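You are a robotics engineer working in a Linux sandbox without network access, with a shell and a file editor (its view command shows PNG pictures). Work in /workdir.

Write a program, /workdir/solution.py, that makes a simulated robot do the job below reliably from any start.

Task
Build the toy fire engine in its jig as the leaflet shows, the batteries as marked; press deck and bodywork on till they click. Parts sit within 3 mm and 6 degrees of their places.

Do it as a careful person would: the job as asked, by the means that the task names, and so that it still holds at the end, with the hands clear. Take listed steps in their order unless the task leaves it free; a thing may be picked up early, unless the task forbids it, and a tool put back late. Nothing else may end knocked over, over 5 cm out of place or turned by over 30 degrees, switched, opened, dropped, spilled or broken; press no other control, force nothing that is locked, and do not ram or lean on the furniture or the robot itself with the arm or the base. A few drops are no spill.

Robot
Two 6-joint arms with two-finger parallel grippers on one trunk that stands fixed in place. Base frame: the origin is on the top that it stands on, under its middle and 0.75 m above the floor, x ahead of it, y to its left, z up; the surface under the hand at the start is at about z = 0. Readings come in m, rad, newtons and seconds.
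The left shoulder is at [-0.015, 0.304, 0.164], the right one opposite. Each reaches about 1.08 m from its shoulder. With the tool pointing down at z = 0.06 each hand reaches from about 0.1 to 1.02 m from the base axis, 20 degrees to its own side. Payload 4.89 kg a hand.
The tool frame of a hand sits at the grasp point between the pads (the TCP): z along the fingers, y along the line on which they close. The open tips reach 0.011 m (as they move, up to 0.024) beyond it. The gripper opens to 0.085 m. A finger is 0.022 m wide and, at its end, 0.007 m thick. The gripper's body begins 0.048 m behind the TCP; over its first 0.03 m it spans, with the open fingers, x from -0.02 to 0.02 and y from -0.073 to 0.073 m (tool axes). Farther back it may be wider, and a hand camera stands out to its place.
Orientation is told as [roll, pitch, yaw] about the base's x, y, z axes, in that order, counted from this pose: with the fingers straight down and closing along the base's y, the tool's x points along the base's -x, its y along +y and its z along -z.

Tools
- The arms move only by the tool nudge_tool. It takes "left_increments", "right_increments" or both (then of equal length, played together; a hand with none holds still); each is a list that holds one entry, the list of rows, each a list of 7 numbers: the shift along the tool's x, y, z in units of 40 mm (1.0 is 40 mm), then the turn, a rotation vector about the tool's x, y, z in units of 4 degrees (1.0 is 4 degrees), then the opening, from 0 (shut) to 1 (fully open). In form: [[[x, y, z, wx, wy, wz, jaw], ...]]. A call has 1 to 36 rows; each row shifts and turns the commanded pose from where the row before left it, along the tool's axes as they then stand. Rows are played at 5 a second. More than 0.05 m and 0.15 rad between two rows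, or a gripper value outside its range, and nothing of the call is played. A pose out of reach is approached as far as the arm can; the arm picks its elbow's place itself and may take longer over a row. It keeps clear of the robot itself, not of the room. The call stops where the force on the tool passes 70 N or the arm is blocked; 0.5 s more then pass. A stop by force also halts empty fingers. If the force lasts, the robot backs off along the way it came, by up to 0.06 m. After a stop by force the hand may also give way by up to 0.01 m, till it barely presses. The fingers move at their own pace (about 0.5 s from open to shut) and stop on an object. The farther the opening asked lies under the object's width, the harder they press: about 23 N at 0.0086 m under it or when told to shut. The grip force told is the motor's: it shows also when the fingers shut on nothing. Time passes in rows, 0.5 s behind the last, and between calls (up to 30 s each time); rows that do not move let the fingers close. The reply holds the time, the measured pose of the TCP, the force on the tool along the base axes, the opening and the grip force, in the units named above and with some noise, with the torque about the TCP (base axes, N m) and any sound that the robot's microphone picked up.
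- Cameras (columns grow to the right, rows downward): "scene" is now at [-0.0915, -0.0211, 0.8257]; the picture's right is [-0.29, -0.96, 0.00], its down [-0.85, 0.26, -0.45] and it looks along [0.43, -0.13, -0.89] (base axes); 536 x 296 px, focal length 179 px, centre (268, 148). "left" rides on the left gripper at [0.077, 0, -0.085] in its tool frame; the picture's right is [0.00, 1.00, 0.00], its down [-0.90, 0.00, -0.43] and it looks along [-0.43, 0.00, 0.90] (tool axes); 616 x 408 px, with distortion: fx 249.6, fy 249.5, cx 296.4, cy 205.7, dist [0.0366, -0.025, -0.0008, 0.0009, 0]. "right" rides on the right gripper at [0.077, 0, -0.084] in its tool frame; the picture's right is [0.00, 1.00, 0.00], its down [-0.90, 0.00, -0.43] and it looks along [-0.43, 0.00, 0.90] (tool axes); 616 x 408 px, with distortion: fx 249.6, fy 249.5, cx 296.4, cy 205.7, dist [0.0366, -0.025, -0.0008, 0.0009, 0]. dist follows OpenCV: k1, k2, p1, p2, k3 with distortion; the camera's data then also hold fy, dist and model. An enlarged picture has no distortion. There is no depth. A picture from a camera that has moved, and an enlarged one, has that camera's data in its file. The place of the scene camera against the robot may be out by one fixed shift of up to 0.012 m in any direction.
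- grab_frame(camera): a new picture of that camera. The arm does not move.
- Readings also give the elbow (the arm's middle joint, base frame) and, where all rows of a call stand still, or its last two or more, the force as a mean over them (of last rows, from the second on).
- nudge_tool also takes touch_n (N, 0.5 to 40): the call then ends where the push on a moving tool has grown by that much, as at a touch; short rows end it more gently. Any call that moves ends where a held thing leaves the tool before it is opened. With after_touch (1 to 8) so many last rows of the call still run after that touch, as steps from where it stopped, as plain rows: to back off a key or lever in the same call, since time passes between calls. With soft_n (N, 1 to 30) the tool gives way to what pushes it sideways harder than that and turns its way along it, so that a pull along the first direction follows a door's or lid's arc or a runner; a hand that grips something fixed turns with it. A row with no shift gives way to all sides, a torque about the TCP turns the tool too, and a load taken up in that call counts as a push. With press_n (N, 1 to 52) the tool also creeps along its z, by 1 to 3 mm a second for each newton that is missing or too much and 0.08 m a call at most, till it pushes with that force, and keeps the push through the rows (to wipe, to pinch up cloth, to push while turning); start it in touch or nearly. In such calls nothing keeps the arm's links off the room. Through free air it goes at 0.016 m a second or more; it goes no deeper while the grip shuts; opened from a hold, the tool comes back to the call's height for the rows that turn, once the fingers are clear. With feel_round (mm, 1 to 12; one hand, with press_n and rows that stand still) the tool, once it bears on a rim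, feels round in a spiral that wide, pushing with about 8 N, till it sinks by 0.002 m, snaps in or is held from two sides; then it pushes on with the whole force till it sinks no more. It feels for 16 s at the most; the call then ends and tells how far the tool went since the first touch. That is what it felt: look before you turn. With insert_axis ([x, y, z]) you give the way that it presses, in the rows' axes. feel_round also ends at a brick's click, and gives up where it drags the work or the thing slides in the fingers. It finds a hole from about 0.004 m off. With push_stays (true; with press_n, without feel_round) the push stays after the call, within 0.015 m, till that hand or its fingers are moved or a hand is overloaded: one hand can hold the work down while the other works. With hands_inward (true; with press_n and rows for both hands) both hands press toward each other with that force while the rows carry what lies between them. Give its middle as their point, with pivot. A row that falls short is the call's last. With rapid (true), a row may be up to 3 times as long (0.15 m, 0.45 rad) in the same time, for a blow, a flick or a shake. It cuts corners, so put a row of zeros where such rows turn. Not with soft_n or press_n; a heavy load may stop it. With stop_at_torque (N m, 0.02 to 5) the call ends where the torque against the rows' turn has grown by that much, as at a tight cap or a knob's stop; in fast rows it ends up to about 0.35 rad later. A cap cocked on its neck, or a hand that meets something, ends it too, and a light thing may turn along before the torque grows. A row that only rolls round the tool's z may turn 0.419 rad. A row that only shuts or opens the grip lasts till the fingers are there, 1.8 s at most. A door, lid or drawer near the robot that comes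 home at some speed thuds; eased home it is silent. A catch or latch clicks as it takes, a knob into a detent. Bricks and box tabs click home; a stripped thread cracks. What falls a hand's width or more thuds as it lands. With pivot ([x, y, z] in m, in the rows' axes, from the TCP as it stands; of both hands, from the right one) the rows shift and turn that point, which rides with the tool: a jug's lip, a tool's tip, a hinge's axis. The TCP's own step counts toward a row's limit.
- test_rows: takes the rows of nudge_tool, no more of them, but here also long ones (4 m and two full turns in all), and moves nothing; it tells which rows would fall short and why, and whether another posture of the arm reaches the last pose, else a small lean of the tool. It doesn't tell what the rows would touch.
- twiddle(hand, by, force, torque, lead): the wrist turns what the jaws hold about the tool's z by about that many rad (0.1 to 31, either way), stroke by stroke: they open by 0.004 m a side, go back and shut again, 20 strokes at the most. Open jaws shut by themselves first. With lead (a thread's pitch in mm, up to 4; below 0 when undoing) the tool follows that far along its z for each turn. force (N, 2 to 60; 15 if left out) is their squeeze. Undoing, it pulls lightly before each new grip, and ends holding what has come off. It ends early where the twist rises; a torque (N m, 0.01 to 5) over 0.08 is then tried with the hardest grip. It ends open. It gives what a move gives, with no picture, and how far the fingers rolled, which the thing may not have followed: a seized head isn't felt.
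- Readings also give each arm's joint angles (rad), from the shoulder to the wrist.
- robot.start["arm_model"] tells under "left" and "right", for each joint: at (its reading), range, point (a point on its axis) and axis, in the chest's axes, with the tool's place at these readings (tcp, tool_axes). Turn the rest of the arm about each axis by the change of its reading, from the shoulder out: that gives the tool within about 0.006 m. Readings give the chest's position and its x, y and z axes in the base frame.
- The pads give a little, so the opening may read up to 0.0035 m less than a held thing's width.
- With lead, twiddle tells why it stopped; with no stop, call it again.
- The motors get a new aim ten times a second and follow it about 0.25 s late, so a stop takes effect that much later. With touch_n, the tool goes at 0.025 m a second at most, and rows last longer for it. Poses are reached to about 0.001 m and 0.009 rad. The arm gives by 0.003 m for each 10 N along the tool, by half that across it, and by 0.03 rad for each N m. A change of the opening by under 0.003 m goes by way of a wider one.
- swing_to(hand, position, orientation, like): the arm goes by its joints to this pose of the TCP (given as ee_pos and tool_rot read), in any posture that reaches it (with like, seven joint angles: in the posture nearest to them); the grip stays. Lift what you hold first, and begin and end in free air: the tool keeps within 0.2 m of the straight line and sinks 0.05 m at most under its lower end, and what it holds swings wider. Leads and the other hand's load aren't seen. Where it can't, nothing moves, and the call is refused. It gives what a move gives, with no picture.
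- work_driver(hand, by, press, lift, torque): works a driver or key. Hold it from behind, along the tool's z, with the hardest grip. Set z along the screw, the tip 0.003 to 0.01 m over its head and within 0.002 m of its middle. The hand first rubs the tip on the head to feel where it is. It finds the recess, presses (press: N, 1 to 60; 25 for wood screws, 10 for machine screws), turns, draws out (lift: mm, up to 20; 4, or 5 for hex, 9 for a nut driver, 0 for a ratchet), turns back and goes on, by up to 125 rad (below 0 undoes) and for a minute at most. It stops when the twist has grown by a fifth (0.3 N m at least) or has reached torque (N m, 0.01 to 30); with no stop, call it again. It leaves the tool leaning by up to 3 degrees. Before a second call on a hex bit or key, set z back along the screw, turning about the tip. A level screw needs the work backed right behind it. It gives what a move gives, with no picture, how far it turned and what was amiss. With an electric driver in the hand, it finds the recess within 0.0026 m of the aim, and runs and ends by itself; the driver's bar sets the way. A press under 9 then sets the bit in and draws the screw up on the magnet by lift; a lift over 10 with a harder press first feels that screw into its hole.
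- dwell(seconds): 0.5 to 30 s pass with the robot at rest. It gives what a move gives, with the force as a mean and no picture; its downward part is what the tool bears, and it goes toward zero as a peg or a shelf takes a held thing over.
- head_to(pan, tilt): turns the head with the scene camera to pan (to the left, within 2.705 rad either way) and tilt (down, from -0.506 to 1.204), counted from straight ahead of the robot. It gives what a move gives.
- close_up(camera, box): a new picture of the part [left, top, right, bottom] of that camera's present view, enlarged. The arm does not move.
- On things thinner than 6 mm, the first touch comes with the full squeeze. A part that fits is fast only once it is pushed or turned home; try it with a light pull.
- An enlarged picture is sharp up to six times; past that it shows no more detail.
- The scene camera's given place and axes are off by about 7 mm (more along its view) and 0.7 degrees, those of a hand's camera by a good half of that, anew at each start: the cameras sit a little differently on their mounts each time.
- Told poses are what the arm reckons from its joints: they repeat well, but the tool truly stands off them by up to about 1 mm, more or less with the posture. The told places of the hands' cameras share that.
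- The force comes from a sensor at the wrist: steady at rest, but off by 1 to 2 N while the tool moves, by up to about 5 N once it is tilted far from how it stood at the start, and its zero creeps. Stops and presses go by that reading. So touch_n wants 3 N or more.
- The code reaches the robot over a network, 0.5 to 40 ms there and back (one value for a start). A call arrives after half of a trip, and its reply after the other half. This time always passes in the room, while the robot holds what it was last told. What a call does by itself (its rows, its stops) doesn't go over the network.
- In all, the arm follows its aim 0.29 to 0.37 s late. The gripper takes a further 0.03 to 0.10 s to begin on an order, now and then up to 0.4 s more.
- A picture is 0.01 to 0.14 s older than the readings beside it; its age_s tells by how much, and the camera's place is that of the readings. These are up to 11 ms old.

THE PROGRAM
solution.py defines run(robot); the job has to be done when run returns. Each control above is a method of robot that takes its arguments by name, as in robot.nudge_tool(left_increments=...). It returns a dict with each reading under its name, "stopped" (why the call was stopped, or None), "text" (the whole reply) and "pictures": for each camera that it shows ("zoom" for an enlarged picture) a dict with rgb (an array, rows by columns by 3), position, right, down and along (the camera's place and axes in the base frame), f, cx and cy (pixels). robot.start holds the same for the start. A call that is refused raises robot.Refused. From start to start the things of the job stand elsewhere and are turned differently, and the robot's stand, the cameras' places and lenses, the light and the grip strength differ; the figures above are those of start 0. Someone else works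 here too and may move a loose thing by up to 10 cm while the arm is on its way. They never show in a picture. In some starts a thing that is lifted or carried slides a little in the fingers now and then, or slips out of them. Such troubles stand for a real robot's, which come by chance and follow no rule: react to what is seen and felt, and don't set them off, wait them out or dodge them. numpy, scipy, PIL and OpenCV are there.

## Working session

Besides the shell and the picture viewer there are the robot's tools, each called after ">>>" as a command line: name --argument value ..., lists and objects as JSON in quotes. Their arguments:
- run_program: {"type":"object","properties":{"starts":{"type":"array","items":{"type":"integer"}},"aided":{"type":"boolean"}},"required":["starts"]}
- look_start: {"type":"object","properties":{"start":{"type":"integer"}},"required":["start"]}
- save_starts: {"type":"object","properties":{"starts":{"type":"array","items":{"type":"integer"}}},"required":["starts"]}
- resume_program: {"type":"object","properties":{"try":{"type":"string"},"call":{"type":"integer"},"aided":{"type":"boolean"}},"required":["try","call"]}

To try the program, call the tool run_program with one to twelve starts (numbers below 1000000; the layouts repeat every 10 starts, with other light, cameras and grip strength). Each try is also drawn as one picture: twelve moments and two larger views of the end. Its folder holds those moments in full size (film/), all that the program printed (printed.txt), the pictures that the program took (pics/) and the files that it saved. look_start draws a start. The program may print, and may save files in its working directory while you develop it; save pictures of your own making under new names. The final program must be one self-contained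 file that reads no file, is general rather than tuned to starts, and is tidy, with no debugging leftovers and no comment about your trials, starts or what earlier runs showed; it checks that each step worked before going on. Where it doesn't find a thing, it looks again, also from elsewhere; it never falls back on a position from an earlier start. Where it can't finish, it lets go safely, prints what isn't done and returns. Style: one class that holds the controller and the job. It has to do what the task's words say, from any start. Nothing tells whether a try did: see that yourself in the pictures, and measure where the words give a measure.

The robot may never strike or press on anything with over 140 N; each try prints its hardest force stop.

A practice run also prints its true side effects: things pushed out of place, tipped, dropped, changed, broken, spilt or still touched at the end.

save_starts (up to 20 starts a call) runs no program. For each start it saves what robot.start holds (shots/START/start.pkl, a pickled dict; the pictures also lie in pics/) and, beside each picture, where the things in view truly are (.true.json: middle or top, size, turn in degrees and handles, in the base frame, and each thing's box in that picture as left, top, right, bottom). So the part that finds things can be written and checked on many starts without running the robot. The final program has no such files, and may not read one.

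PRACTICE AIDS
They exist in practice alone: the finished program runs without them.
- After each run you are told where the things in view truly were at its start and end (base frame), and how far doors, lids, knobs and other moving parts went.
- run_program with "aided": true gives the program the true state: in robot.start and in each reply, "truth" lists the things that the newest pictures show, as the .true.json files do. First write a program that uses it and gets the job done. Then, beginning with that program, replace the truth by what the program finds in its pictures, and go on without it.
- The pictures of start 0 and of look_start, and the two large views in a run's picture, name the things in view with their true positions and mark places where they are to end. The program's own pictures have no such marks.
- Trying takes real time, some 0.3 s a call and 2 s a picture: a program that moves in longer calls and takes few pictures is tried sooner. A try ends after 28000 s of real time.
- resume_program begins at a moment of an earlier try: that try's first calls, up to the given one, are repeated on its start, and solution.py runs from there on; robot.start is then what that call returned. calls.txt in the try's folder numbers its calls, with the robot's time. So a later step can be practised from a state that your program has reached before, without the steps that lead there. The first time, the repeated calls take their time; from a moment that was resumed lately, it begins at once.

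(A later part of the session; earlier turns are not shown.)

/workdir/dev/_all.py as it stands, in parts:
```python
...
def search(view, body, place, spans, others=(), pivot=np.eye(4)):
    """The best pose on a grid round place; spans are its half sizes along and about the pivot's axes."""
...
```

>>> run_program --starts '[150,151,152,153,154,155,156,157,158,159]' --aided true

```text
start 150: the program ran to its end; ended at 689 s after 447 calls; force stops 0; side effects: none; picture: runs/029_start150/film.png
truly, at the start (base frame, m): chassis middle [0.155, 0.008, 0.015], turned 69.0 degrees; wheel axle middle [0.243, 0.228, 0.022], turned -3.0 degrees; wheel axle middle [0.35, 0.201, 0.022], turned -94.0 degrees; wheel axle middle [0.387, -0.299, 0.022], turned 50.0 degrees; drive gearbox middle [0.09, -0.241, 0.011], turned -31.0 degrees; penlight battery middle [0.448, -0.112, 0.012], turned 1.0 degrees; penlight battery middle [0.449, -0.159, 0.012], turned 1.0 degrees; bench seat middle [0.425, -0.447, 0.017], turned 2.0 degrees; hose reel middle [0.467, -0.288, 0.01], turned -73.0 degrees; hose reel middle [0.283, -0.052, 0.01], turned 94.0 degrees; deck middle [0.154, -0.565, 0.018], turned -4.0 degrees; cab middle [0.395, -0.755, 0.029], turned 7.0 degrees; light bar middle [0.515, -0.542, 0.008], turned -149.0 degrees; tank body middle [0.366, -0.592, 0.029], turned 88.0 degrees; turntable middle [0.456, -0.381, 0.012], turned -90.0 degrees; ladder middle [0.45, -0.59, 0.006], turned -98.0 degrees
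truly, at the end (base frame, m): chassis middle [0.276, -0.28, 0.037], turned -90.0 degrees; wheel axle middle [0.276, -0.38, 0.034], turned -90.0 degrees; wheel axle middle [0.276, -0.238, 0.034], turned -90.0 degrees; wheel axle middle [0.276, -0.166, 0.034], turned 90.0 degrees; penlight battery middle [0.289, -0.203, 0.033], turned -90.0 degrees; penlight battery middle [0.262, -0.203, 0.033], turned 90.0 degrees; bench seat middle [0.276, -0.368, 0.076], turned -90.0 degrees; hose reel middle [0.261, -0.169, 0.062], turned -43.0 degrees; hose reel middle [0.29, -0.169, 0.062], turned 64.0 degrees; deck middle [0.276, -0.283, 0.049], turned -90.0 degrees; cab middle [0.276, -0.379, 0.081], turned -90.0 degrees; light bar middle [0.276, -0.392, 0.112], turned -90.0 degrees; tank body middle [0.276, -0.273, 0.081], turned -90.0 degrees; turntable middle [0.276, -0.223, 0.108], turned -90.0 degrees; ladder middle [0.276, -0.291, 0.116], turned -90.0 degrees; carton of ladders middle [0.65, -0.72, 0.055], turned -92.0 degrees
slid turntable 373 [-1.6, 0.1, -0.0] [0.0, 0.1, -0.0]
set_in turntable True 373 8
pressed turntable True 1 -> 0 395
pressed ladder True 1 -> 0 445
The fire engine is built.
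calls 447 t 688.6 wall 843

start 151: the program ran to its end; ended at 691 s after 469 calls; force stops 0; side effects: none; picture: runs/029_start151/film.png
truly, at the start (base frame, m): chassis middle [0.243, 0.03, 0.015], turned -92.0 degrees; wheel axle middle [0.407, 0.214, 0.022], turned 132.0 degrees; wheel axle middle [0.065, -0.119, 0.022], turned 117.0 degrees; wheel axle middle [0.164, -0.221, 0.022], turned -177.0 degrees; drive gearbox middle [0.365, -0.238, 0.011], turned -97.0 degrees; penlight battery middle [0.439, -0.085, 0.012], turned 2.0 degrees; penlight battery middle [0.441, -0.131, 0.012], turned 2.0 degrees; bench seat middle [0.164, -0.115, 0.017], turned -45.0 degrees; hose reel middle [0.321, -0.098, 0.01], turned -9.0 degrees; hose reel middle [0.342, -0.382, 0.01], turned 64.0 degrees; deck middle [0.171, -0.688, 0.018], turned -48.0 degrees; cab middle [0.354, -0.702, 0.029], turned 52.0 degrees; tank body middle [0.365, -0.492, 0.029], turned 92.0 degrees; turntable middle [0.404, -0.345, 0.012], turned 131.0 degrees; ladder middle [0.48, -0.621, 0.006], turned -68.0 degrees; battery rest middle [0.44, -0.108, 0.004], turned -88.0 degrees
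truly, at the end (base frame, m): chassis middle [0.276, -0.279, 0.037], turned -90.0 degrees; wheel axle middle [0.276, -0.238, 0.034], turned 90.0 degrees; wheel axle middle [0.276, -0.165, 0.034], turned 90.0 degrees; wheel axle middle [0.276, -0.38, 0.034], turned 90.0 degrees; drive gearbox middle [0.276, -0.309, 0.037], turned -90.0 degrees; penlight battery middle [0.29, -0.202, 0.033], turned -90.0 degrees; penlight battery middle [0.261, -0.202, 0.033], turned 90.0 degrees; hose reel middle [0.29, -0.168, 0.062], turned -69.0 degrees; hose reel middle [0.261, -0.168, 0.062], turned 34.0 degrees; deck middle [0.276, -0.282, 0.049], turned -90.0 degrees; cab middle [0.276, -0.378, 0.081], turned -90.0 degrees; light bar middle [0.276, -0.391, 0.112], turned -90.0 degrees; tank body middle [0.276, -0.272, 0.081], turned -90.0 degrees; turntable middle [0.275, -0.222, 0.108], turned -90.0 degrees; ladder middle [0.275, -0.29, 0.116], turned -90.0 degrees; carton of ladders middle [0.65, -0.72, 0.055], turned -92.0 degrees
pick failed lightbar 45
found lightbar 59 (175.4,-332.1,0.0 y-147.4) up [-0.0, -0.0, 1.0] err [1.0, -1.0, 0.0] yaw 33.0 tilt 0
pick failed lightbar 68
slid right battery 223 [0.5, -0.0, -0.0] [-0.0, 0.1, 0.0]
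pick failed turntable 394
pressed ladder True 1 -> 0 467
The fire engine is built.
calls 469 t 691.3 wall 835

start 152: the program ran to its end; ended at 610 s after 430 calls; force stops 0; side effects: none; picture: runs/029_start152/film.png
truly, at the start (base frame, m): chassis middle [0.112, -0.178, 0.015], turned 42.0 degrees; wheel axle middle [0.372, -0.436, 0.022], turned -143.0 degrees; wheel axle middle [0.153, -0.598, 0.022], turned 172.0 degrees; wheel axle middle [0.486, -0.217, 0.022], turned -164.0 degrees; drive gearbox middle [0.419, -0.566, 0.011], turned 105.0 degrees; penlight battery middle [0.468, -0.415, 0.012], turned -8.0 degrees; penlight battery middle [0.462, -0.461, 0.012], turned -8.0 degrees; bench seat middle [0.484, -0.734, 0.017], turned 84.0 degrees; hose reel middle [0.454, -0.314, 0.01], turned -12.0 degrees; hose reel middle [0.487, -0.838, 0.01], turned 109.0 degrees; deck middle [0.107, -0.958, 0.018], turned 85.0 degrees; cab middle [0.353, -0.982, 0.029], turned -103.0 degrees; light bar middle [0.489, -0.621, 0.008], turned 113.0 degrees; tank body middle [0.274, -0.823, 0.029], turned -123.0 degrees; turntable middle [0.353, -0.685, 0.012], turned 16.0 degrees; ladder middle [0.414, -0.833, 0.006], turned -97.0 degrees
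truly, at the end (base frame, m): chassis middle [0.275, -0.581, 0.037], turned -90.0 degrees; wheel axle middle [0.275, -0.539, 0.034], turned 90.0 degrees; wheel axle middle [0.275, -0.681, 0.034], turned -90.0 degrees; wheel axle middle [0.275, -0.467, 0.034], turned 90.0 degrees; penlight battery middle [0.289, -0.504, 0.033], turned -90.0 degrees; penlight battery middle [0.261, -0.504, 0.033], turned 90.0 degrees; bench seat middle [0.275, -0.669, 0.076], turned -90.0 degrees; hose reel middle [0.289, -0.47, 0.062], turned -44.0 degrees; hose reel middle [0.259, -0.47, 0.062], turned 136.0 degrees; deck middle [0.275, -0.584, 0.049], turned -90.0 degrees; cab middle [0.275, -0.68, 0.081], turned -90.0 degrees; light bar middle [0.275, -0.693, 0.112], turned 90.0 degrees; tank body middle [0.274, -0.574, 0.081], turned -90.0 degrees; turntable middle [0.274, -0.524, 0.108], turned -90.0 degrees; ladder middle [0.274, -0.592, 0.116], turned -90.0 degrees; leaflet middle [0.629, -0.58, 0.133], turned -90.0 degrees
slid chassis 46 [0.1, 0.2, -5.3] [0.0, -1.9, -0.0]
pick failed battery 152
slid left reel 243 [-0.3, 0.4, -2.7] [-0.0, -0.1, 0.0]
slid seat 287 [0.2, -0.1, -5.2] [-0.0, 0.1, -0.1]
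slid tank 309 [-0.1, 0.3, -2.3] [-0.1, 0.4, -0.2]
set_in tank True 309 15
pressed ladder True 1 -> 0 428
The fire engine is built.
calls 430 t 609.8 wall 799

start 153: the program ran to its end; ended at 764 s after 512 calls; force stops 0; side effects: none; picture: runs/029_start153/film.png
truly, at the start (base frame, m): chassis middle [0.262, 0.386, 0.015], turned -82.0 degrees; wheel axle middle [0.509, 0.48, 0.022], turned 18.0 degrees; wheel axle middle [0.041, 0.25, 0.022], turned -146.0 degrees; wheel axle middle [0.061, 0.125, 0.022], turned 77.0 degrees; drive gearbox middle [0.376, 0.102, 0.011], turned -89.0 degrees; penlight battery middle [0.463, 0.204, 0.012], turned 8.0 degrees; penlight battery middle [0.47, 0.158, 0.012], turned 8.0 degrees; bench seat middle [0.085, 0.026, 0.017], turned -8.0 degrees; hose reel middle [0.555, 0.275, 0.01], turned 172.0 degrees; hose reel middle [0.521, -0.338, 0.01], turned 98.0 degrees; deck middle [0.223, -0.346, 0.018], turned -106.0 degrees; cab middle [0.479, -0.456, 0.029], turned -49.0 degrees; light bar middle [0.29, -0.167, 0.008], turned -95.0 degrees; tank body middle [0.428, -0.225, 0.029], turned -79.0 degrees; turntable middle [0.192, -0.033, 0.012], turned -40.0 degrees; ladder middle [0.42, -0.1, 0.006], turned -169.0 degrees
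truly, at the end (base frame, m): chassis middle [0.274, 0.02, 0.037], turned -90.0 degrees; wheel axle middle [0.275, -0.08, 0.034], turned -90.0 degrees; wheel axle middle [0.275, 0.134, 0.034], turned -90.0 degrees; wheel axle middle [0.274, 0.062, 0.034], turned 90.0 degrees; bench seat middle [0.274, -0.068, 0.076], turned -90.0 degrees; hose reel middle [0.289, 0.131, 0.062], turned 27.0 degrees; hose reel middle [0.26, 0.13, 0.062], turned 128.0 degrees; deck middle [0.274, 0.017, 0.049], turned -90.0 degrees; cab middle [0.274, -0.079, 0.081], turned -90.0 degrees; light bar middle [0.274, -0.092, 0.112], turned -90.0 degrees; tank body middle [0.274, 0.027, 0.081], turned -90.0 degrees; turntable middle [0.275, 0.077, 0.108], turned -90.0 degrees; ladder middle [0.274, 0.009, 0.116], turned -90.0 degrees; hand brush middle [0.4, -0.77, 0.049], turned -86.0 degrees; carton of ladders middle [0.65, -0.42, 0.055], turned -92.0 degrees
slid chassis 76 [-0.2, -0.0, 0.0] [-0.0, 0.1, 0.0]
slid deck 235 [-0.2, 0.2, -0.0] [-0.0, -0.1, 0.0]
found reel 267 (516.3,273.5,0.1 y-55.4) up [-0.0, 0.0, 1.0] err [1.0, 0.0, 0.0] yaw 32.0 tilt 180
carry failed reel 276 ng left the tool; the commanded pose is 
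pick failed seat 324
slid seat 338 [0.2, 0.0, -3.1] [-0.0, -0.0, -0.0]
slid tank 360 [0.1, 0.1, -2.0] [0.0, -0.6, 0.1]
found lightbar 429 (289.0,-167.3,0.0 y-95.3) up [0.0, -0.0, 1.0] err [1.0, 0.0, 0.0] yaw -95.0 tilt 0
pick failed lightbar 438
490 heard: pop
set_in ladder True 471 19
pressed ladder True 2 -> 1 504
pressed ladder True 1 -> 0 510
The fire engine is built.
calls 512 t 764.0 wall 896

start 154: the program ran to its end; ended at 678 s after 447 calls; force stops 0; side effects: none; picture: runs/029_start154/film.png
truly, at the start (base frame, m): chassis middle [0.179, 0.112, 0.015], turned 78.0 degrees; wheel axle middle [0.259, 0.176, 0.022], turned -12.0 degrees; wheel axle middle [0.453, 0.227, 0.022], turned -55.0 degrees; wheel axle middle [0.374, -0.092, 0.022], turned 177.0 degrees; drive gearbox middle [0.16, -0.119, 0.011], turned 85.0 degrees; penlight battery middle [0.46, -0.107, 0.012], turned -6.0 degrees; penlight battery middle [0.455, -0.153, 0.012], turned -6.0 degrees; bench seat middle [0.468, -0.616, 0.017], turned 167.0 degrees; hose reel middle [0.21, -0.262, 0.01], turned -176.0 degrees; hose reel middle [0.46, 0.018, 0.01], turned 165.0 degrees; deck middle [0.354, -0.63, 0.018], turned -84.0 degrees; cab middle [0.413, -0.356, 0.029], turned 37.0 degrees; light bar middle [0.384, -0.273, 0.008], turned -99.0 degrees; tank body middle [0.086, -0.622, 0.029], turned 111.0 degrees; turntable middle [0.446, -0.713, 0.012], turned -110.0 degrees; ladder middle [0.488, -0.383, 0.006], turned -90.0 degrees
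truly, at the end (base frame, m): chassis middle [0.275, -0.28, 0.037], turned -90.0 degrees; wheel axle middle [0.275, -0.238, 0.034], turned -91.0 degrees; wheel axle middle [0.275, -0.166, 0.034], turned -90.0 degrees; wheel axle middle [0.275, -0.38, 0.034], turned 90.0 degrees; penlight battery middle [0.288, -0.202, 0.033], turned -90.0 degrees; penlight battery middle [0.261, -0.203, 0.033], turned 90.0 degrees; hose reel middle [0.26, -0.169, 0.062], turned -176.0 degrees; hose reel middle [0.29, -0.169, 0.062], turned 135.0 degrees; deck middle [0.275, -0.283, 0.049], turned -90.0 degrees; cab middle [0.275, -0.379, 0.081], turned -90.0 degrees; light bar middle [0.275, -0.392, 0.112], turned -90.0 degrees; tank body middle [0.275, -0.273, 0.081], turned -90.0 degrees; turntable middle [0.275, -0.223, 0.108], turned -90.0 degrees; ladder middle [0.275, -0.291, 0.116], turned -90.0 degrees; carton of ladders middle [0.65, -0.72, 0.055], turned -92.0 degrees; leaflet middle [0.63, -0.27, 0.133], turned -89.0 degrees
pick failed ladder 38
slid turntable 373 [1.5, -0.2, -0.0] [-0.0, 0.2, -0.0]
set_in turntable True 373 8
pressed turntable True 1 -> 0 395
pressed ladder True 1 -> 0 445
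The fire engine is built.
calls 447 t 678.0 wall 860

start 155: the program ran to its end; ended at 659 s after 444 calls; force stops 0; side effects: none; picture: runs/029_start155/film.png
truly, at the start (base frame, m): chassis middle [0.21, 0.343, 0.015], turned 70.0 degrees; wheel axle middle [0.343, 0.608, 0.024], turned -149.0 degrees; wheel axle middle [0.461, 0.58, 0.022], turned -89.0 degrees; wheel axle middle [0.404, 0.414, 0.024], turned 6.0 degrees; drive gearbox middle [0.349, 0.257, 0.011], turned 109.0 degrees; penlight battery middle [0.433, 0.257, 0.012], turned -5.0 degrees; penlight battery middle [0.429, 0.211, 0.012], turned -5.0 degrees; bench seat middle [0.381, 0.087, 0.017], turned 38.0 degrees; hose reel middle [0.434, 0.013, 0.01], turned -74.0 degrees; hose reel middle [0.202, -0.033, 0.01], turned -51.0 degrees; deck middle [0.129, -0.143, 0.018], turned -93.0 degrees; cab middle [0.293, -0.369, 0.029], turned -83.0 degrees; light bar middle [0.188, 0.176, 0.008], turned 83.0 degrees; tank body middle [0.289, -0.166, 0.029], turned -118.0 degrees; turntable middle [0.51, -0.176, 0.012], turned 180.0 degrees; ladder middle [0.41, -0.137, 0.006], turned -72.0 degrees
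truly, at the end (base frame, m): chassis middle [0.276, 0.119, 0.037], turned -90.0 degrees; wheel axle middle [0.277, 0.161, 0.034], turned 90.0 degrees; wheel axle middle [0.276, 0.019, 0.034], turned 90.0 degrees; wheel axle middle [0.276, 0.234, 0.034], turned 90.0 degrees; drive gearbox middle [0.276, 0.09, 0.037], turned -90.0 degrees; penlight battery middle [0.291, 0.197, 0.033], turned -90.0 degrees; penlight battery middle [0.261, 0.196, 0.033], turned 90.0 degrees; bench seat middle [0.276, 0.031, 0.076], turned -90.0 degrees; hose reel middle [0.291, 0.23, 0.062], turned -44.0 degrees; hose reel middle [0.261, 0.231, 0.062], turned -51.0 degrees; deck middle [0.276, 0.116, 0.049], turned -90.0 degrees; cab middle [0.276, 0.02, 0.081], turned -90.0 degrees; light bar middle [0.276, 0.007, 0.112], turned 90.0 degrees; tank body middle [0.276, 0.126, 0.081], turned -90.0 degrees; turntable middle [0.276, 0.176, 0.108], turned -90.0 degrees; ladder middle [0.276, 0.108, 0.116], turned -89.0 degrees
slid right battery 178 [-0.4, -0.1, -0.0] [0.0, 0.0, -0.0]
slid gearbox 200 [0.1, 0.1, 0.0] [0.0, -0.1, -0.0]
found tank 314 (296.2,-229.7,0.0 y-117.6) up [0.0, -0.0, 1.0] err [-0.0, -0.0, -0.0] yaw -118.0 tilt 0
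pick failed tank 323
pressed ladder True 1 -> 0 442
The fire engine is built.
calls 444 t 658.7 wall 777

start 156: the program ran to its end; ended at 636 s after 427 calls; force stops 0; side effects: none; picture: runs/029_start156/film.png
truly, at the start (base frame, m): chassis middle [0.164, -0.119, 0.015], turned 68.0 degrees; wheel axle middle [0.488, 0.113, 0.022], turned 67.0 degrees; wheel axle middle [0.22, 0.107, 0.022], turned 79.0 degrees; wheel axle middle [0.461, -0.002, 0.022], turned 170.0 degrees; drive gearbox middle [0.355, -0.168, 0.011], turned -82.0 degrees; penlight battery middle [0.467, -0.139, 0.012], turned -3.0 degrees; penlight battery middle [0.465, -0.185, 0.012], turned -3.0 degrees; bench seat middle [0.459, -0.37, 0.017], turned -60.0 degrees; hose reel middle [0.4, -0.331, 0.01], turned -103.0 degrees; hose reel middle [0.342, -0.305, 0.01], turned -19.0 degrees; deck middle [0.251, -0.614, 0.018], turned 86.0 degrees; cab middle [0.148, -0.607, 0.029], turned 67.0 degrees; light bar middle [0.48, -0.46, 0.008], turned -131.0 degrees; tank body middle [0.381, -0.585, 0.029], turned 47.0 degrees; turntable middle [0.408, -0.459, 0.012], turned 139.0 degrees; ladder middle [0.191, -0.378, 0.006], turned 84.0 degrees
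truly, at the end (base frame, m): chassis middle [0.275, -0.279, 0.037], turned -90.0 degrees; wheel axle middle [0.275, -0.166, 0.034], turned 90.0 degrees; wheel axle middle [0.276, -0.237, 0.034], turned 90.0 degrees; wheel axle middle [0.276, -0.379, 0.034], turned 90.0 degrees; drive gearbox middle [0.276, -0.308, 0.037], turned -90.0 degrees; penlight battery middle [0.29, -0.201, 0.033], turned -90.0 degrees; penlight battery middle [0.262, -0.202, 0.033], turned 90.0 degrees; bench seat middle [0.276, -0.367, 0.076], turned -89.0 degrees; hose reel middle [0.29, -0.169, 0.062], turned -73.0 degrees; hose reel middle [0.261, -0.168, 0.062], turned -19.0 degrees; deck middle [0.275, -0.282, 0.049], turned -90.0 degrees; cab middle [0.275, -0.378, 0.081], turned -90.0 degrees; light bar middle [0.276, -0.391, 0.112], turned -89.0 degrees; tank body middle [0.275, -0.272, 0.081], turned -90.0 degrees; turntable middle [0.275, -0.222, 0.108], turned -90.0 degrees; ladder middle [0.276, -0.29, 0.116], turned -89.0 degrees
pick failed ladder 38
pick failed gearbox 190
slid ladder 408 [-0.6, 0.1, -1.0] [-0.0, 1.4, 0.0]
pressed ladder True 1 -> 0 425
The fire engine is built.
calls 427 t 635.6 wall 828

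start 157: the program ran to its end; ended at 795 s after 487 calls; force stops 0; side effects: none; picture: runs/029_start157/film.png
truly, at the start (base frame, m): chassis middle [0.136, -0.215, 0.015], turned -11.0 degrees; wheel axle middle [0.201, -0.012, 0.022], turned 58.0 degrees; wheel axle middle [0.438, -0.011, 0.022], turned -118.0 degrees; wheel axle middle [0.349, -0.255, 0.024], turned -5.0 degrees; drive gearbox middle [0.478, -0.157, 0.011], turned 119.0 degrees; penlight battery middle [0.43, -0.41, 0.012], turned 24.0 degrees; penlight battery middle [0.448, -0.452, 0.012], turned 24.0 degrees; bench seat middle [0.204, -0.525, 0.017], turned -10.0 degrees; hose reel middle [0.518, -0.729, 0.01], turned 25.0 degrees; hose reel middle [0.208, -0.703, 0.01], turned 167.0 degrees; cab middle [0.395, -0.604, 0.029], turned -176.0 degrees; light bar middle [0.414, -0.331, 0.008], turned -78.0 degrees; tank body middle [0.359, -0.746, 0.029], turned -61.0 degrees; turntable middle [0.46, -0.747, 0.012], turned 69.0 degrees; ladder middle [0.277, -0.912, 0.006], turned -22.0 degrees; carton of wheels middle [0.64, -0.06, 0.075], turned -89.0 degrees
truly, at the end (base frame, m): chassis middle [0.276, -0.479, 0.037], turned -90.0 degrees; wheel axle middle [0.275, -0.437, 0.034], turned -90.0 degrees; wheel axle middle [0.275, -0.58, 0.034], turned 90.0 degrees; wheel axle middle [0.275, -0.365, 0.034], turned -90.0 degrees; drive gearbox middle [0.275, -0.509, 0.037], turned -90.0 degrees; penlight battery middle [0.29, -0.402, 0.033], turned -90.0 degrees; penlight battery middle [0.262, -0.401, 0.033], turned 90.0 degrees; hose reel middle [0.262, -0.369, 0.062], turned 175.0 degrees; hose reel middle [0.291, -0.369, 0.062], turned -133.0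 degrees; deck middle [0.276, -0.482, 0.049], turned -90.0 degrees; cab middle [0.275, -0.578, 0.081], turned -90.0 degrees; light bar middle [0.275, -0.591, 0.112], turned -90.0 degrees; tank body middle [0.276, -0.472, 0.081], turned -90.0 degrees; turntable middle [0.276, -0.422, 0.108], turned -90.0 degrees; ladder middle [0.275, -0.49, 0.116], turned -90.0 degrees; leaflet middle [0.607, -0.473, 0.133], turned -92.0 degrees
slid middle axle 116 [0.1, 0.7, -4.0] [0.3, -0.0, 0.0]
found axle 147 (274.4,-579.9,13.0 y-89.9) up [0.0, -0.0, 1.0] err [-0.0, -0.0, -1.0] yaw 90.0 tilt 4
carry failed axle 156 ng left the tool; the commanded pose is 
slid cab 390 [0.0, 0.0, 0.0] [-0.0, -0.0, -0.0]
slid turntable 413 [2.1, 0.1, 0.0] [0.0, 0.1, -0.0]
set_in turntable True 413 8
pressed turntable True 1 -> 0 435
pressed ladder True 1 -> 0 485
The fire engine is built.
calls 487 t 794.7 wall 1022

start 158: the program ran to its end; ended at 690 s after 443 calls; force stops 0; side effects: none; picture: runs/029_start158/film.png
truly, at the start (base frame, m): chassis middle [0.165, 0.004, 0.015], turned 82.0 degrees; wheel axle middle [0.232, 0.224, 0.022], turned -89.0 degrees; wheel axle middle [0.313, -0.027, 0.024], turned 160.0 degrees; wheel axle middle [0.491, 0.124, 0.022], turned -141.0 degrees; drive gearbox middle [0.368, -0.178, 0.011], turned -76.0 degrees; penlight battery middle [0.47, -0.147, 0.012], turned 12.0 degrees; penlight battery middle [0.48, -0.192, 0.012], turned 12.0 degrees; bench seat middle [0.196, -0.243, 0.017], turned 90.0 degrees; hose reel middle [0.43, -0.33, 0.01], turned -117.0 degrees; hose reel middle [0.404, -0.084, 0.01], turned -11.0 degrees; deck middle [0.147, -0.622, 0.018], turned 134.0 degrees; cab middle [0.334, -0.583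, 0.029], turned -110.0 degrees; light bar middle [0.355, -0.293, 0.008], turned -44.0 degrees; tank body middle [0.522, -0.508, 0.029], turned 2.0 degrees; turntable middle [0.381, -0.407, 0.012], turned 173.0 degrees; ladder middle [0.113, -0.272, 0.006], turned 112.0 degrees
truly, at the end (base frame, m): chassis middle [0.274, -0.28, 0.037], turned -90.0 degrees; wheel axle middle [0.274, -0.166, 0.034], turned -90.0 degrees; wheel axle middle [0.275, -0.38, 0.034], turned 90.0 degrees; wheel axle middle [0.274, -0.238, 0.034], turned -90.0 degrees; drive gearbox middle [0.275, -0.309, 0.037], turned -90.0 degrees; penlight battery middle [0.288, -0.202, 0.033], turned -90.0 degrees; penlight battery middle [0.26, -0.203, 0.033], turned 90.0 degrees; bench seat middle [0.275, -0.368, 0.076], turned -90.0 degrees; hose reel middle [0.289, -0.169, 0.062], turned -86.0 degrees; hose reel middle [0.26, -0.169, 0.062], turned -11.0 degrees; deck middle [0.274, -0.283, 0.049], turned -90.0 degrees; cab middle [0.275, -0.379, 0.081], turned -90.0 degrees; light bar middle [0.275, -0.392, 0.112], turned -90.0 degrees; tank body middle [0.274, -0.273, 0.081], turned -90.0 degrees; turntable middle [0.275, -0.223, 0.108], turned -90.0 degrees; ladder middle [0.275, -0.291, 0.116], turned -90.0 degrees
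slid deck 236 [-0.5, 0.2, -0.0] [-0.0, -0.0, 0.0]
pick failed turntable 368
pressed ladder True 1 -> 0 441
The fire engine is built.
calls 443 t 689.5 wall 779

start 159: the program ran to its end; ended at 869 s after 589 calls; force stops 0; side effects: none; picture: runs/029_start159/film.png
truly, at the start (base frame, m): chassis middle [0.097, -0.224, 0.015], turned -150.0 degrees; wheel axle middle [0.309, -0.108, 0.022], turned 96.0 degrees; wheel axle middle [0.47, -0.197, 0.022], turned 60.0 degrees; wheel axle middle [0.23, -0.313, 0.022], turned -40.0 degrees; drive gearbox middle [0.385, -0.518, 0.011], turned -101.0 degrees; penlight battery middle [0.472, -0.393, 0.012], turned 3.0 degrees; penlight battery middle [0.475, -0.439, 0.012], turned 3.0 degrees; bench seat middle [0.511, -0.29, 0.017], turned 159.0 degrees; hose reel middle [0.149, -0.598, 0.01], turned -118.0 degrees; hose reel middle [0.345, -0.709, 0.01], turned -9.0 degrees; deck middle [0.255, -0.876, 0.018], turned -89.0 degrees; cab middle [0.446, -0.997, 0.029], turned 155.0 degrees; tank body middle [0.344, -0.863, 0.029], turned -90.0 degrees; turntable middle [0.479, -0.593, 0.012], turned -69.0 degrees; ladder middle [0.483, -0.866, 0.006], turned -145.0 degrees; carton of shafts middle [0.655, 0.06, 0.045], turned -93.0 degrees
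truly, at the end (base frame, m): chassis middle [0.275, -0.58, 0.037], turned -90.0 degrees; wheel axle middle [0.275, -0.538, 0.034], turned -89.0 degrees; wheel axle middle [0.275, -0.466, 0.034], turned -90.0 degrees; wheel axle middle [0.276, -0.68, 0.034], turned -90.0 degrees; penlight battery middle [0.29, -0.502, 0.033], turned -90.0 degrees; penlight battery middle [0.261, -0.503, 0.033], turned 90.0 degrees; bench seat middle [0.275, -0.668, 0.076], turned -90.0 degrees; hose reel middle [0.261, -0.469, 0.062], turned -58.0 degrees; hose reel middle [0.29, -0.469, 0.062], turned -9.0 degrees; deck middle [0.275, -0.583, 0.049], turned -90.0 degrees; cab middle [0.276, -0.679, 0.081], turned -90.0 degrees; light bar middle [0.276, -0.692, 0.112], turned -90.0 degrees; tank body middle [0.275, -0.573, 0.081], turned -90.0 degrees; turntable middle [0.275, -0.523, 0.108], turned -89.0 degrees; ladder middle [0.276, -0.591, 0.116], turned -89.0 degrees; leaflet middle [0.629, -0.58, 0.133], turned -90.0 degrees
pick failed chassis 49
found axle 105 (500.8,-126.0,0.0 y-125.2) up [0.0, 0.0, 1.0] err [0.0, -0.0, 0.0] yaw -125.0 tilt 167
carry failed axle 115 ng left the tool; the commanded pose is 
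set_in front axle False 170 25
put back axle 195
found axle 219 (253.4,-363.7,0.0 y-45.5) up [-0.0, -0.0, 1.0] err [1.0, -0.0, 0.0] yaw -46.0 tilt 105
carry failed axle 228 ng left the tool; the commanded pose is 
found axle 248 (252.6,-473.5,29.1 y-27.5) up [0.0, 0.0, 1.0] err [0.0, 1.0, -1.0] yaw -27.0 tilt 125
carry failed axle 257 ng left the tool; the commanded pose is 
slid left battery 293 [-0.4, 0.1, -0.0] [0.0, 0.3, -0.0]
slid cab 473 [-0.2, 0.1, -5.5] [-0.0, -0.0, -0.0]
found ladder 549 (484.0,-865.8,0.0 y-145.3) up [0.0, 0.0, 1.0] err [0.0, -0.0, -0.0] yaw -145.0 tilt 0
carry failed ladder 558 ng left the tool; the commanded pose is 
pressed ladder True 1 -> 0 587
The fire engine is built.
calls 589 t 868.5 wall 1029
```

```bash
cd /workdir; for r in runs/029_start15*; do echo $r; sed -n '/== turntable/,/== lightbar/p' $r/log.txt | grep -E "fit [0-9]+ turntable|TRUE (held|loose)" | cut -c1-110 | sed 's/^ *//' ; done; sed -n '/== turntable/,/== lightbar/p' runs/029_start157/log.txt | cut -c1-170 | sed -n 8,32p
```

```text
runs/029_start150
TRUE loose turntable [0.6, -0.1, -0.4] yaw 0.3 tilt 0
fit 373 turntable d [1.7, -0.1, -0.0] [0.0, -0.1, -0.0] q 0.48
fit 373 turntable d [0.4, -0.1, 1.5] [0.0, -0.0, 0.2] q 0.52
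TRUE held turntable [-0.3, 0.2, 1.4] yaw 0.3 tilt 1
runs/029_start151
TRUE loose turntable [-0.5, 0.2, -0.2] yaw -0.4 tilt 0
TRUE loose turntable [-0.6, 0.3, -0.1] yaw -0.3 tilt 0
fit 405 turntable d [0.8, 0.1, -0.0] [0.0, 0.2, -0.0] q 0.57
fit 405 turntable d [0.7, 0.1, 0.2] [0.0, -0.0, -0.0] q 0.54
TRUE held turntable [-0.0, -0.2, -0.1] yaw 0.1 tilt 0
runs/029_start152
TRUE loose turntable [-0.4, -0.2, -0.4] yaw 0.5 tilt 0
fit 366 turntable d [-0.3, 0.2, -0.0] [0.0, -0.0, 0.0] q 0.45
fit 366 turntable d [-0.4, 0.2, 0.2] [0.0, -0.0, 0.2] q 0.45
TRUE held turntable [-0.2, 0.0, -0.5] yaw 0.2 tilt 0
runs/029_start153
TRUE loose turntable [-0.0, 0.3, -0.2] yaw -0.3 tilt 0
fit 405 turntable d [0.2, -0.4, 0.0] [-0.0, 0.6, 0.0] q 0.49
fit 405 turntable d [0.3, -0.4, -0.2] [0.0, 0.0, 2.5] q 0.48
TRUE held turntable [0.5, 0.2, -0.6] yaw 0.2 tilt 0
runs/029_start154
TRUE loose turntable [-0.4, 0.7, -0.2] yaw 0.2 tilt 0
fit 373 turntable d [1.7, -0.3, -0.0] [0.0, 0.2, 0.0] q 0.34
fit 373 turntable d [-0.2, -0.2, 3.6] [-0.0, 0.0, -2.8] q 0.49
TRUE held turntable [-0.1, -0.2, 3.0] yaw -0.7 tilt 1
runs/029_start155
TRUE loose turntable [0.3, -0.0, -0.3] yaw 0.3 tilt 0
fit 381 turntable d [-0.4, -0.6, -0.0] [0.0, 0.3, -0.0] q 0.47
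fit 381 turntable d [-0.0, -0.6, -0.5] [0.0, 0.0, -0.1] q 0.48
TRUE held turntable [-0.7, 0.3, 0.1] yaw 0.0 tilt 0
runs/029_start156
TRUE loose turntable [0.3, -0.4, -0.3] yaw -0.5 tilt 0
fit 362 turntable d [-0.0, -0.0, -0.0] [-0.0, 0.2, 0.0] q 0.54
fit 362 turntable d [0.1, -0.0, -0.1] [-0.1, -0.0, 0.3] q 0.54
TRUE held turntable [-0.5, -0.7, -0.1] yaw -0.2 tilt 1
runs/029_start157
TRUE loose turntable [-0.1, -0.0, -0.2] yaw -0.2 tilt 0
fit 413 turntable d [2.1, 0.1, 0.0] [0.0, 0.1, 0.0] q 0.26
fit 413 turntable d [-0.1, 0.1, 5.6] [0.0, 0.0, 0.3] q 0.38
TRUE held turntable [-0.9, -0.2, 5.3] yaw 0.1 tilt 4
runs/029_start158
TRUE loose turntable [0.2, 0.5, -0.3] yaw -0.4 tilt 0
TRUE loose turntable [0.0, 0.4, -0.3] yaw -0.4 tilt 0
fit 379 turntable d [-0.4, -0.3, 0.0] [0.0, 0.3, 0.0] q 0.51
fit 379 turntable d [-0.0, -0.3, -0.4] [-0.0, -0.0, 0.1] q 0.52
TRUE held turntable [0.2, 0.3, 0.2] yaw 0.4 tilt 0
runs/029_start159
TRUE loose turntable [-0.3, 0.2, -0.2] yaw 0.3 tilt 0
fit 496 turntable d [-0.2, 0.1, -0.0] [-0.0, 0.3, 0.0] q 0.46
fit 496 turntable d [0.0, 0.1, -0.6] [-0.1, -0.0, -0.4] q 0.47
TRUE held turntable [0.1, -0.3, -0.4] yaw 0.5 tilt 0
408 t669.9 nudge r 3 {'touch_n': 4} (460.3,-747.1,24.3 y69.1) F [0.0, 0.1, 0.1] w54.0 g0 
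409 t670.9 nudge r 1  (460.2,-747.1,24.2 y69.1) F [-0.2, -0.1, 0.4] w41.0 g0 
410 t671.9 nudge r 1  (460.3,-747.1,24.2 y69.1) F [-0.1, 0.1, 0.5] w38.0 g19 
412 t679.4 nudge r 32  (275.1,-422.9,140.7 y-90.2) F [0.0, -0.4, 0.1] w38.0 g18 
413 close_up right
   fit 413 turntable d [2.1, 0.1, 0.0] [0.0, 0.1, 0.0] q 0.26
   fit 413 turntable d [-0.1, 0.1, 5.6] [0.0, 0.0, 0.3] q 0.38
   fit 413 engine d [0.5, 0.2, -0.0] [0.0, -0.0, -0.1] q 0.54
slid turntable 413 [2.1, 0.1, 0.0] [0.0, 0.1, -0.0]
   TRUE held turntable [-0.9, -0.2, 5.3] yaw 0.1 tilt 4
414 t681.5 nudge r 2 {'touch_n': 6} (276.2,-420.8,129.6 y-90.2) F [-0.1, 0.0, 0.2] w38.0 g18 
415 t682.5 nudge r 2 {'touch_n': 5} (276.3,-420.9,125.6 y-90.2) F [0.1, 0.2, 0.1] w38.0 g19 
416 t685.8 nudge r 19 {'touch_n': 3} (276.4,-421.3,121.2 y-90.2) F [-0.4, -1.3, 1.1] w38.0 g18 stopped in row 13 (right hand): TOUCH
417 t687.9 nudge r 12 {'touch_n': 5} (276.1,-421.9,120.2 y-90.7) F [0.1, -0.7, 1.5] w38.0 g19 stopped in row 8 (right hand): TOUCH
418 t690.4 nudge r 12 {'touch_n': 7} (276.1,-421.8,118.8 y-90.7) F [-0.4, -1.4, 1.0] w38.0 g18 stopped in row 10 (right hand): TOUCH
419 t692.8 nudge r 13 {'touch_n': 11} (276.2,-421.8,118.8 y-90.5) F [-0.7, -1.8, 1.3] w38.0 g18 stopped in row 10 (right hand): TOUCH
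420 t696.5 nudge r 19 {'touch_n': 17} (276.2,-421.9,118.7 y-90.5) F [-0.5, -1.6, 1.6] w38.0 g18 stopped in row 16 (right hand): TOUCH
421 t701.2 nudge r 28 {'touch_n': 26} (276.3,-421.9,118.7 y-90.5) F [-0.2, -1.7, 1.6] w38.0 g18 stopped in row 21 (right hand): TOUCH
  SET turntable True [0.0, -0.9, -1.3] calls 8
set_in turntable True 413 8
422 t702.6 nudge r 1  (276.0,-420.5,118.8 y-90.5) F [-0.3, -0.2, 0.2] w43.3 g0 
423 t703.9 nudge r 3  (276.0,-420.4,160.4 y-90.5) F [-0.3, 0.0, -0.2] w43.3 g0 
425 t705.1 nudge r 3  (275.9,-416.8,203.5 y-90.4) F [-0.5, 0.5, 0.1] w84.7 g0 
426 close_up right
428 t707.2 nudge r 7  (311.1,-454.8,191.7 y-90.5) F [-2.1, 1.7, 1.1] w84.7 g0 
```

```bash
cd /workdir; sed -n '/== ladder/,$p' runs/029_start153/log.txt | cut -c1-170 | sed -n 1,70p
```

```text
== ladder (call 460, t 685, wall 815)
  PICK ladder right cost 0.2 lean 0 room 6.0 at (419.9,-100.5,-0.0 y-169.0) goal (275.4,7.9,110.0 y-89.7) tilt 0 w 26
462 t692.0 nudge r 22  (458.8,-93.1,93.5 y11.0) F [0.5, 0.4, 0.1] w41.9 g0 
463 close_up right
   rec 463 ladder (419.9,-100.5,-0.0 y-169.0) -> (420.0,-100.4,0.1 y-168.9) q 0.62
   TRUE loose ladder [-0.0, -0.4, -0.1] yaw -0.1 tilt 0
465 t694.2 nudge r 2  (458.8,-92.8,44.3 y11.0) F [-0.2, -0.2, 0.2] w41.9 g0 
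466 t695.8 nudge r 2 {'touch_n': 4} (458.5,-92.9,25.4 y11.0) F [0.5, 0.3, 0.2] w41.9 g0 
467 t696.8 nudge r 1  (458.5,-92.9,25.4 y11.0) F [0.3, 0.4, 0.2] w29.0 g0 
468 t697.8 nudge r 1  (458.5,-92.9,25.4 y11.0) F [0.0, 0.7, -0.2] w26.1 g25 
470 t702.9 nudge r 22  (274.9,47.2,180.7 y90.3) F [0.5, 0.5, -0.2] w26.1 g26 
471 close_up right
   fit 471 ladder d [0.6, -0.1, 0.0] [0.0, -0.1, 0.0] q 0.48
   fit 471 ladder d [0.2, -0.0, 0.6] [0.0, -1.4, 0.2] q 0.46
   fit 471 ladder d [0.4, 0.0, -0.1] [0.0, 0.1, 0.2] q 0.48
   fit 471 ladder d [0.5, 0.0, -0.2] [0.0, 0.5, 0.1] q 0.47
   fit 471 engine d [-0.7, -0.1, -0.0] [-0.0, 0.0, 0.0] q 0.50
   TRUE held ladder [-0.1, 0.1, -0.3] yaw -0.3 tilt 0
472 t706.8 nudge r 3 {'touch_n': 6} (275.2,47.5,144.8 y90.3) F [0.1, 0.9, -0.2] w26.1 g26 
473 t708.5 nudge r 9 {'touch_n': 3} (275.2,47.5,142.2 y90.3) F [0.2, 1.0, 0.7] w26.1 g26 stopped in row 6 (right hand): TOUCH
474 t710.0 nudge r 6 {'touch_n': 6} (275.4,48.0,141.9 y90.3) F [0.6, 0.5, 0.9] w26.1 g26 stopped in row 5 (right hand): TOUCH
475 t710.9 nudge r 1 {'touch_n': 12} (274.5,48.2,146.6 y90.3) F [0.5, 0.3, -0.4] w26.1 g26 
476 t711.9 nudge r 2 {'touch_n': 6} (274.7,46.6,145.2 y90.3) F [0.6, 0.8, -0.4] w26.1 g26 
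477 t713.5 nudge r 9 {'touch_n': 3} (274.5,46.8,142.1 y90.3) F [1.0, 0.7, 0.6] w26.1 g26 stopped in row 6 (right hand): TOUCH
478 t715.2 nudge r 6 {'touch_n': 6} (275.2,46.6,141.3 y90.1) F [1.4, 1.3, 0.0] w26.1 g26 stopped in row 6 (right hand): TOUCH
479 t716.0 nudge r 1 {'touch_n': 12} (275.3,46.7,147.5 y90.1) F [0.5, 0.4, -0.5] w26.1 g26 
480 t717.0 nudge r 2 {'touch_n': 6} (274.8,49.2,145.2 y90.1) F [0.5, 0.3, -0.6] w26.1 g25 
481 t718.1 nudge r 9 {'touch_n': 3} (274.9,49.2,145.1 y90.1) F [0.7, 0.0, -0.2] w26.1 g25 stopped in row 3 (right hand): TOUCH
482 t719.6 nudge r 9 {'touch_n': 6} (275.1,49.2,144.3 y90.5) F [0.3, 0.1, -0.5] w26.1 g26 stopped in row 5 (right hand): TOUCH
483 t720.4 nudge r 1 {'touch_n': 12} (275.2,49.2,147.7 y90.5) F [0.2, -0.2, -0.4] w26.1 g26 
484 t721.4 nudge r 2 {'touch_n': 6} (276.3,47.4,145.6 y90.5) F [0.5, 0.6, 0.3] w26.1 g26 
485 t723.5 nudge r 10 {'touch_n': 3} (276.4,47.5,141.5 y90.5) F [0.5, 0.4, 1.0] w26.1 g26 stopped in row 8 (right hand): TOUCH
486 t725.3 nudge r 6 {'touch_n': 6} (276.7,47.9,139.2 y90.3) F [-0.1, 1.0, 3.7] w26.1 g26 
487 t726.3 nudge r 1 {'touch_n': 12} (275.9,47.7,146.6 y90.3) F [0.4, 0.3, -0.9] w26.1 g26 
488 t727.3 nudge r 2 {'touch_n': 6} (273.6,47.7,145.1 y90.3) F [0.3, 0.6, 0.0] w26.1 g25 
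489 t729.0 nudge r 9 {'touch_n': 3} (273.5,47.7,142.3 y90.2) F [0.9, 0.5, 0.3] w26.1 g25 stopped in row 6 (right hand): TOUCH
490 t731.0 nudge r 7 {'touch_n': 6} (273.9,48.0,138.3 y90.0) F [1.1, 0.0, 3.5] w26.1 g26 heard: pop
  SET ladder True [-1.2, 0.2, 3.0] calls 19
set_in ladder True 471 19
491 t732.0 nudge r 1  (274.0,47.8,137.2 y90.5) F [0.0, 0.0, 0.1] w30.7 g0 
492 t733.2 nudge r 3  (273.7,48.0,179.3 y90.5) F [0.2, 0.3, -0.2] w30.7 g0 
494 t734.7 nudge r 4  (275.3,2.4,211.5 y90.5) F [0.4, 0.4, -0.1] w85.1 g0 
495 close_up right
497 t736.7 nudge r 7  (240.1,40.9,199.7 y90.3) F [1.2, -0.6, 0.5] w85.1 g0 
498 close_up right
   fit 495 engine d [-0.6, -0.4, 0.1] [0.0, 0.0, 0.1] q 0.48
   fit 498 engine d [-0.7, -0.1, 0.0] [0.0, 0.0, 0.1] q 0.43
   fit 495 498 ladder d [-0.4, -1.3, 0.3] [-0.6, 0.8, -0.4] q 0.59
   fit 495 498 ladder d [-0.6, -1.0, 0.5] [-0.4, 0.7, -0.5] q 0.45
   fit 495 498 ladder d [-0.5, -1.2, 0.4] [-0.5, 0.8, -0.4] q 0.50
   fit 495 498 ladder d [-0.5, -1.4, 0.1] [-0.6, 0.7, -0.4] q 0.51
   fit 495 498 ladder d [-0.5, -1.5, -0.1] [-0.8, 0.5, -0.4] q 0.49
   TRUE seated ladder [-0.8, -0.5, 1.0] yaw -0.1 tilt 1
500 t742.0 nudge r 7  (274.9,74.1,195.8 y90.4) F [-0.3, 0.3, -0.4] w0.0 g21 
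501 t744.0 nudge r 2 {'touch_n': 5} (275.1,74.2,161.0 y90.3) F [0.1, 0.3, 0.2] w0.0 g21 
502 t745.6 nudge r 5 {'touch_n': 5} (275.1,74.4,152.3 y90.3) F [0.8, 0.8, 0.0] w0.0 g22 
503 t748.8 nudge r 20 {'touch_n': 3} (274.7,74.7,147.3 y90.3) F [0.3, 0.4, 0.6] w0.0 g21 heard: snap | stopped in row 13 (right hand): TOUCH
504 t750.0 nudge r 3  (275.2,72.6,196.2 y90.3) F [0.1, 0.3, -1.1] w0.0 g21 
pressed ladder True 2 -> 1 504
506 t751.2 nudge r 3  (275.3,73.4,196.0 y89.8) F [0.3, 0.2, 0.1] w0.0 g21 
507 t753.2 nudge r 2 {'touch_n': 5} (274.2,73.7,160.7 y89.9) F [0.2, -0.1, 0.3] w0.0 g21 
508 t754.8 nudge r 5 {'touch_n': 5} (274.5,73.9,152.1 y89.8) F [0.1, 0.0, -0.1] w0.0 g21 
509 t758.4 nudge r 20 {'touch_n': 3} (274.6,74.2,146.1 y89.8) F [0.5, 0.0, 0.4] w0.0 g20 heard: snap | stopped in row 15 (right hand): TOUCH
510 t759.6 nudge r 3  (274.3,73.8,195.8 y90.4) F [0.4, 0.6, -0.7] w0.0 g22 
pressed ladder True 1 -> 0 510
512 t764.0 nudge r 19  (455.9,-563.3,360.8 y-19.9) F [0.3, 0.7, 0.2] w84.8 g0 
calls 512 t 764.0 wall 896
```

```bash
cd /workdir; grep -h "TRUE held" runs/02[2-9]*/log.txt | python -c "
import sys,re,collections,numpy as np
D=collections.defaultdict(list)
for l in sys.stdin:
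    m=re.search(r'held (\w+) \[(.*), (.*), (.*)\] yaw (\S+) tilt (\d+)',l); D[m[1]].append((float(m[4]),int(m[6])))
for k,v in D.items():
    v=sorted(v); print(k,len(v),'low',v[:4],'high',v[-5:])
"; grep -H "TRUE held turntable" runs/*/log.txt | awk '{gsub(/\]/,"",$7); if ($7+0>0.9) print}' | cut -c1-120; for s in 150 154; do sed -n '/== turntable/,/== lightbar/p' runs/029_start$s/log.txt | cut -c1-150 | sed -n 2,13p; done
```

```text
ladder 23 low [(-4.4, 3), (-2.8, 3), (-0.7, 0), (-0.6, 0)] high [(0.1, 0), (0.2, 0), (0.3, 0), (0.4, 0), (0.6, 0)]
chassis 25 low [(-4.7, 4), (-3.5, 3), (-2.7, 1), (-2.6, 3)] high [(0.3, 0), (0.3, 1), (0.5, 0), (0.5, 0), (0.7, 0)]
axle 76 low [(-6.7, 1), (-6.6, 2), (-4.0, 2), (-2.8, 0)] high [(1.0, 0), (1.1, 56), (2.2, 0), (5.9, 48), (6.5, 165)]
battery 49 low [(-1.8, 3), (-1.8, 13), (-1.5, 9), (-1.0, 46)] high [(0.6, 10), (0.6, 10), (0.7, 9), (0.7, 10), (0.8, 8)]
gearbox 26 low [(-3.1, 1), (-2.4, 0), (-1.7, 1), (-1.6, 10)] high [(0.3, 0), (0.5, 0), (0.6, 0), (1.0, 8), (1.3, 0)]
deck 28 low [(-1.8, 31), (-1.1, 32), (-0.9, 25), (-0.8, 0)] high [(0.1, 0), (0.2, 0), (0.3, 0), (0.3, 0), (0.4, 0)]
reel 47 low [(-3.7, 0), (-3.7, 0), (-1.9, 0), (-1.9, 0)] high [(0.6, 0), (0.6, 0), (0.6, 1), (0.7, 1), (1.0, 1)]
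seat 22 low [(-4.0, 0), (-3.2, 1), (-2.2, 0), (-0.7, 0)] high [(0.2, 0), (0.2, 1), (0.5, 0), (0.5, 0), (0.6, 0)]
tank 23 low [(-0.7, 0), (-0.4, 0), (-0.2, 0), (-0.2, 0)] high [(0.7, 0), (1.0, 0), (1.1, 0), (1.3, 0), (13.3, 32)]
cab 22 low [(-4.6, 0), (-4.2, 0), (-0.6, 0), (-0.5, 0)] high [(0.7, 0), (0.8, 0), (0.8, 0), (0.8, 0), (1.0, 0)]
turntable 22 low [(-0.6, 0), (-0.6, 0), (-0.6, 0), (-0.6, 0)] high [(0.5, 0), (0.5, 1), (1.4, 1), (3.0, 1), (5.3, 4)]
lightbar 22 low [(-0.9, 0), (-0.8, 0), (-0.8, 0), (-0.7, 0)] high [(0.1, 0), (0.1, 0), (0.2, 0), (0.2, 0), (0.6, 0)]
runs/014_start7/log.txt: TRUE held turntable [-0.7, -0.4, 2.5 yaw 1.1 tilt 2
runs/020_start116/log.txt: TRUE held turntable [0.5, -0.7, 1.8 yaw -12.0 tilt 1
runs/029_start150/log.txt: TRUE held turntable [-0.3, 0.2, 1.4 yaw 0.3 tilt 1
runs/029_start154/log.txt: TRUE held turntable [-0.1, -0.2, 3.0 yaw -0.7 tilt 1
runs/029_start157/log.txt: TRUE held turntable [-0.9, -0.2, 5.3 yaw 0.1 tilt 4
  PICK turntable right cost 0.4 lean 0 room 6.0 at (455.8,-381.0,0.0 y-90.3) goal (275.4,-222.3,96.0 y-90.0) tilt 0 w 38
364 t557.2 nudge r 32  (456.4,-381.0,93.2 y89.7) F [0.0, -0.1, 0.2] w54.0 g0 
365 close_up right
   rec 365 turntable (455.8,-381.0,0.0 y-90.3) -> (456.1,-380.4,0.3 y-90.3) q 0.64
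   TRUE loose turntable [0.6, -0.1, -0.4] yaw 0.3 tilt 0
367 t559.5 nudge r 2  (456.4,-380.3,54.5 y89.7) F [0.1, -0.2, 0.3] w54.0 g0 
368 t561.5 nudge r 3 {'touch_n': 4} (456.2,-380.2,24.1 y89.7) F [-0.2, -0.3, 0.2] w54.0 g0 
369 t562.6 nudge r 1  (456.2,-380.2,24.1 y89.7) F [0.0, -0.3, 0.3] w41.3 g0 
370 t563.8 nudge r 1  (456.2,-380.2,24.1 y89.7) F [-0.2, -0.2, 0.4] w37.9 g22 
372 t568.0 nudge r 17  (275.2,-222.5,140.3 y89.7) F [-0.1, -0.1, 0.2] w37.9 g22 
373 close_up right
   fit 373 turntable d [1.7, -0.1, -0.0] [0.0, -0.1, -0.0] q 0.48
  PICK turntable right cost 0.4 lean 0 room 6.0 at (444.3,-713.3,0.0 y-108.2) goal (274.7,-222.5,96.0 y-90.2) tilt 0 w 38
364 t551.3 nudge r 13  (444.4,-712.8,92.4 y-107.8) F [-0.3, -1.1, 0.6] w54.0 g0 
365 close_up right
   rec 365 turntable (444.3,-713.3,0.0 y-108.2) -> (445.2,-713.1,0.2 y-110.2) q 0.60
   TRUE loose turntable [-0.4, 0.7, -0.2] yaw 0.2 tilt 0
367 t553.4 nudge r 2  (445.3,-713.3,54.6 y-110.2) F [0.3, -1.0, 0.5] w54.0 g0 
368 t555.5 nudge r 3 {'touch_n': 4} (445.4,-713.5,24.5 y-110.2) F [0.2, -0.8, 0.3] w54.0 g0 
369 t556.6 nudge r 1  (445.4,-713.5,24.4 y-110.2) F [0.4, -1.0, 0.7] w40.9 g0 
370 t557.6 nudge r 1  (445.4,-713.5,24.4 y-110.2) F [0.4, -0.9, 0.9] w38.0 g39 
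372 t563.1 nudge r 23  (275.2,-222.4,141.2 y-90.3) F [0.8, -0.5, 0.7] w38.0 g39 
373 close_up right
   fit 373 turntable d [1.7, -0.3, -0.0] [0.0, 0.2, 0.0] q 0.34
```

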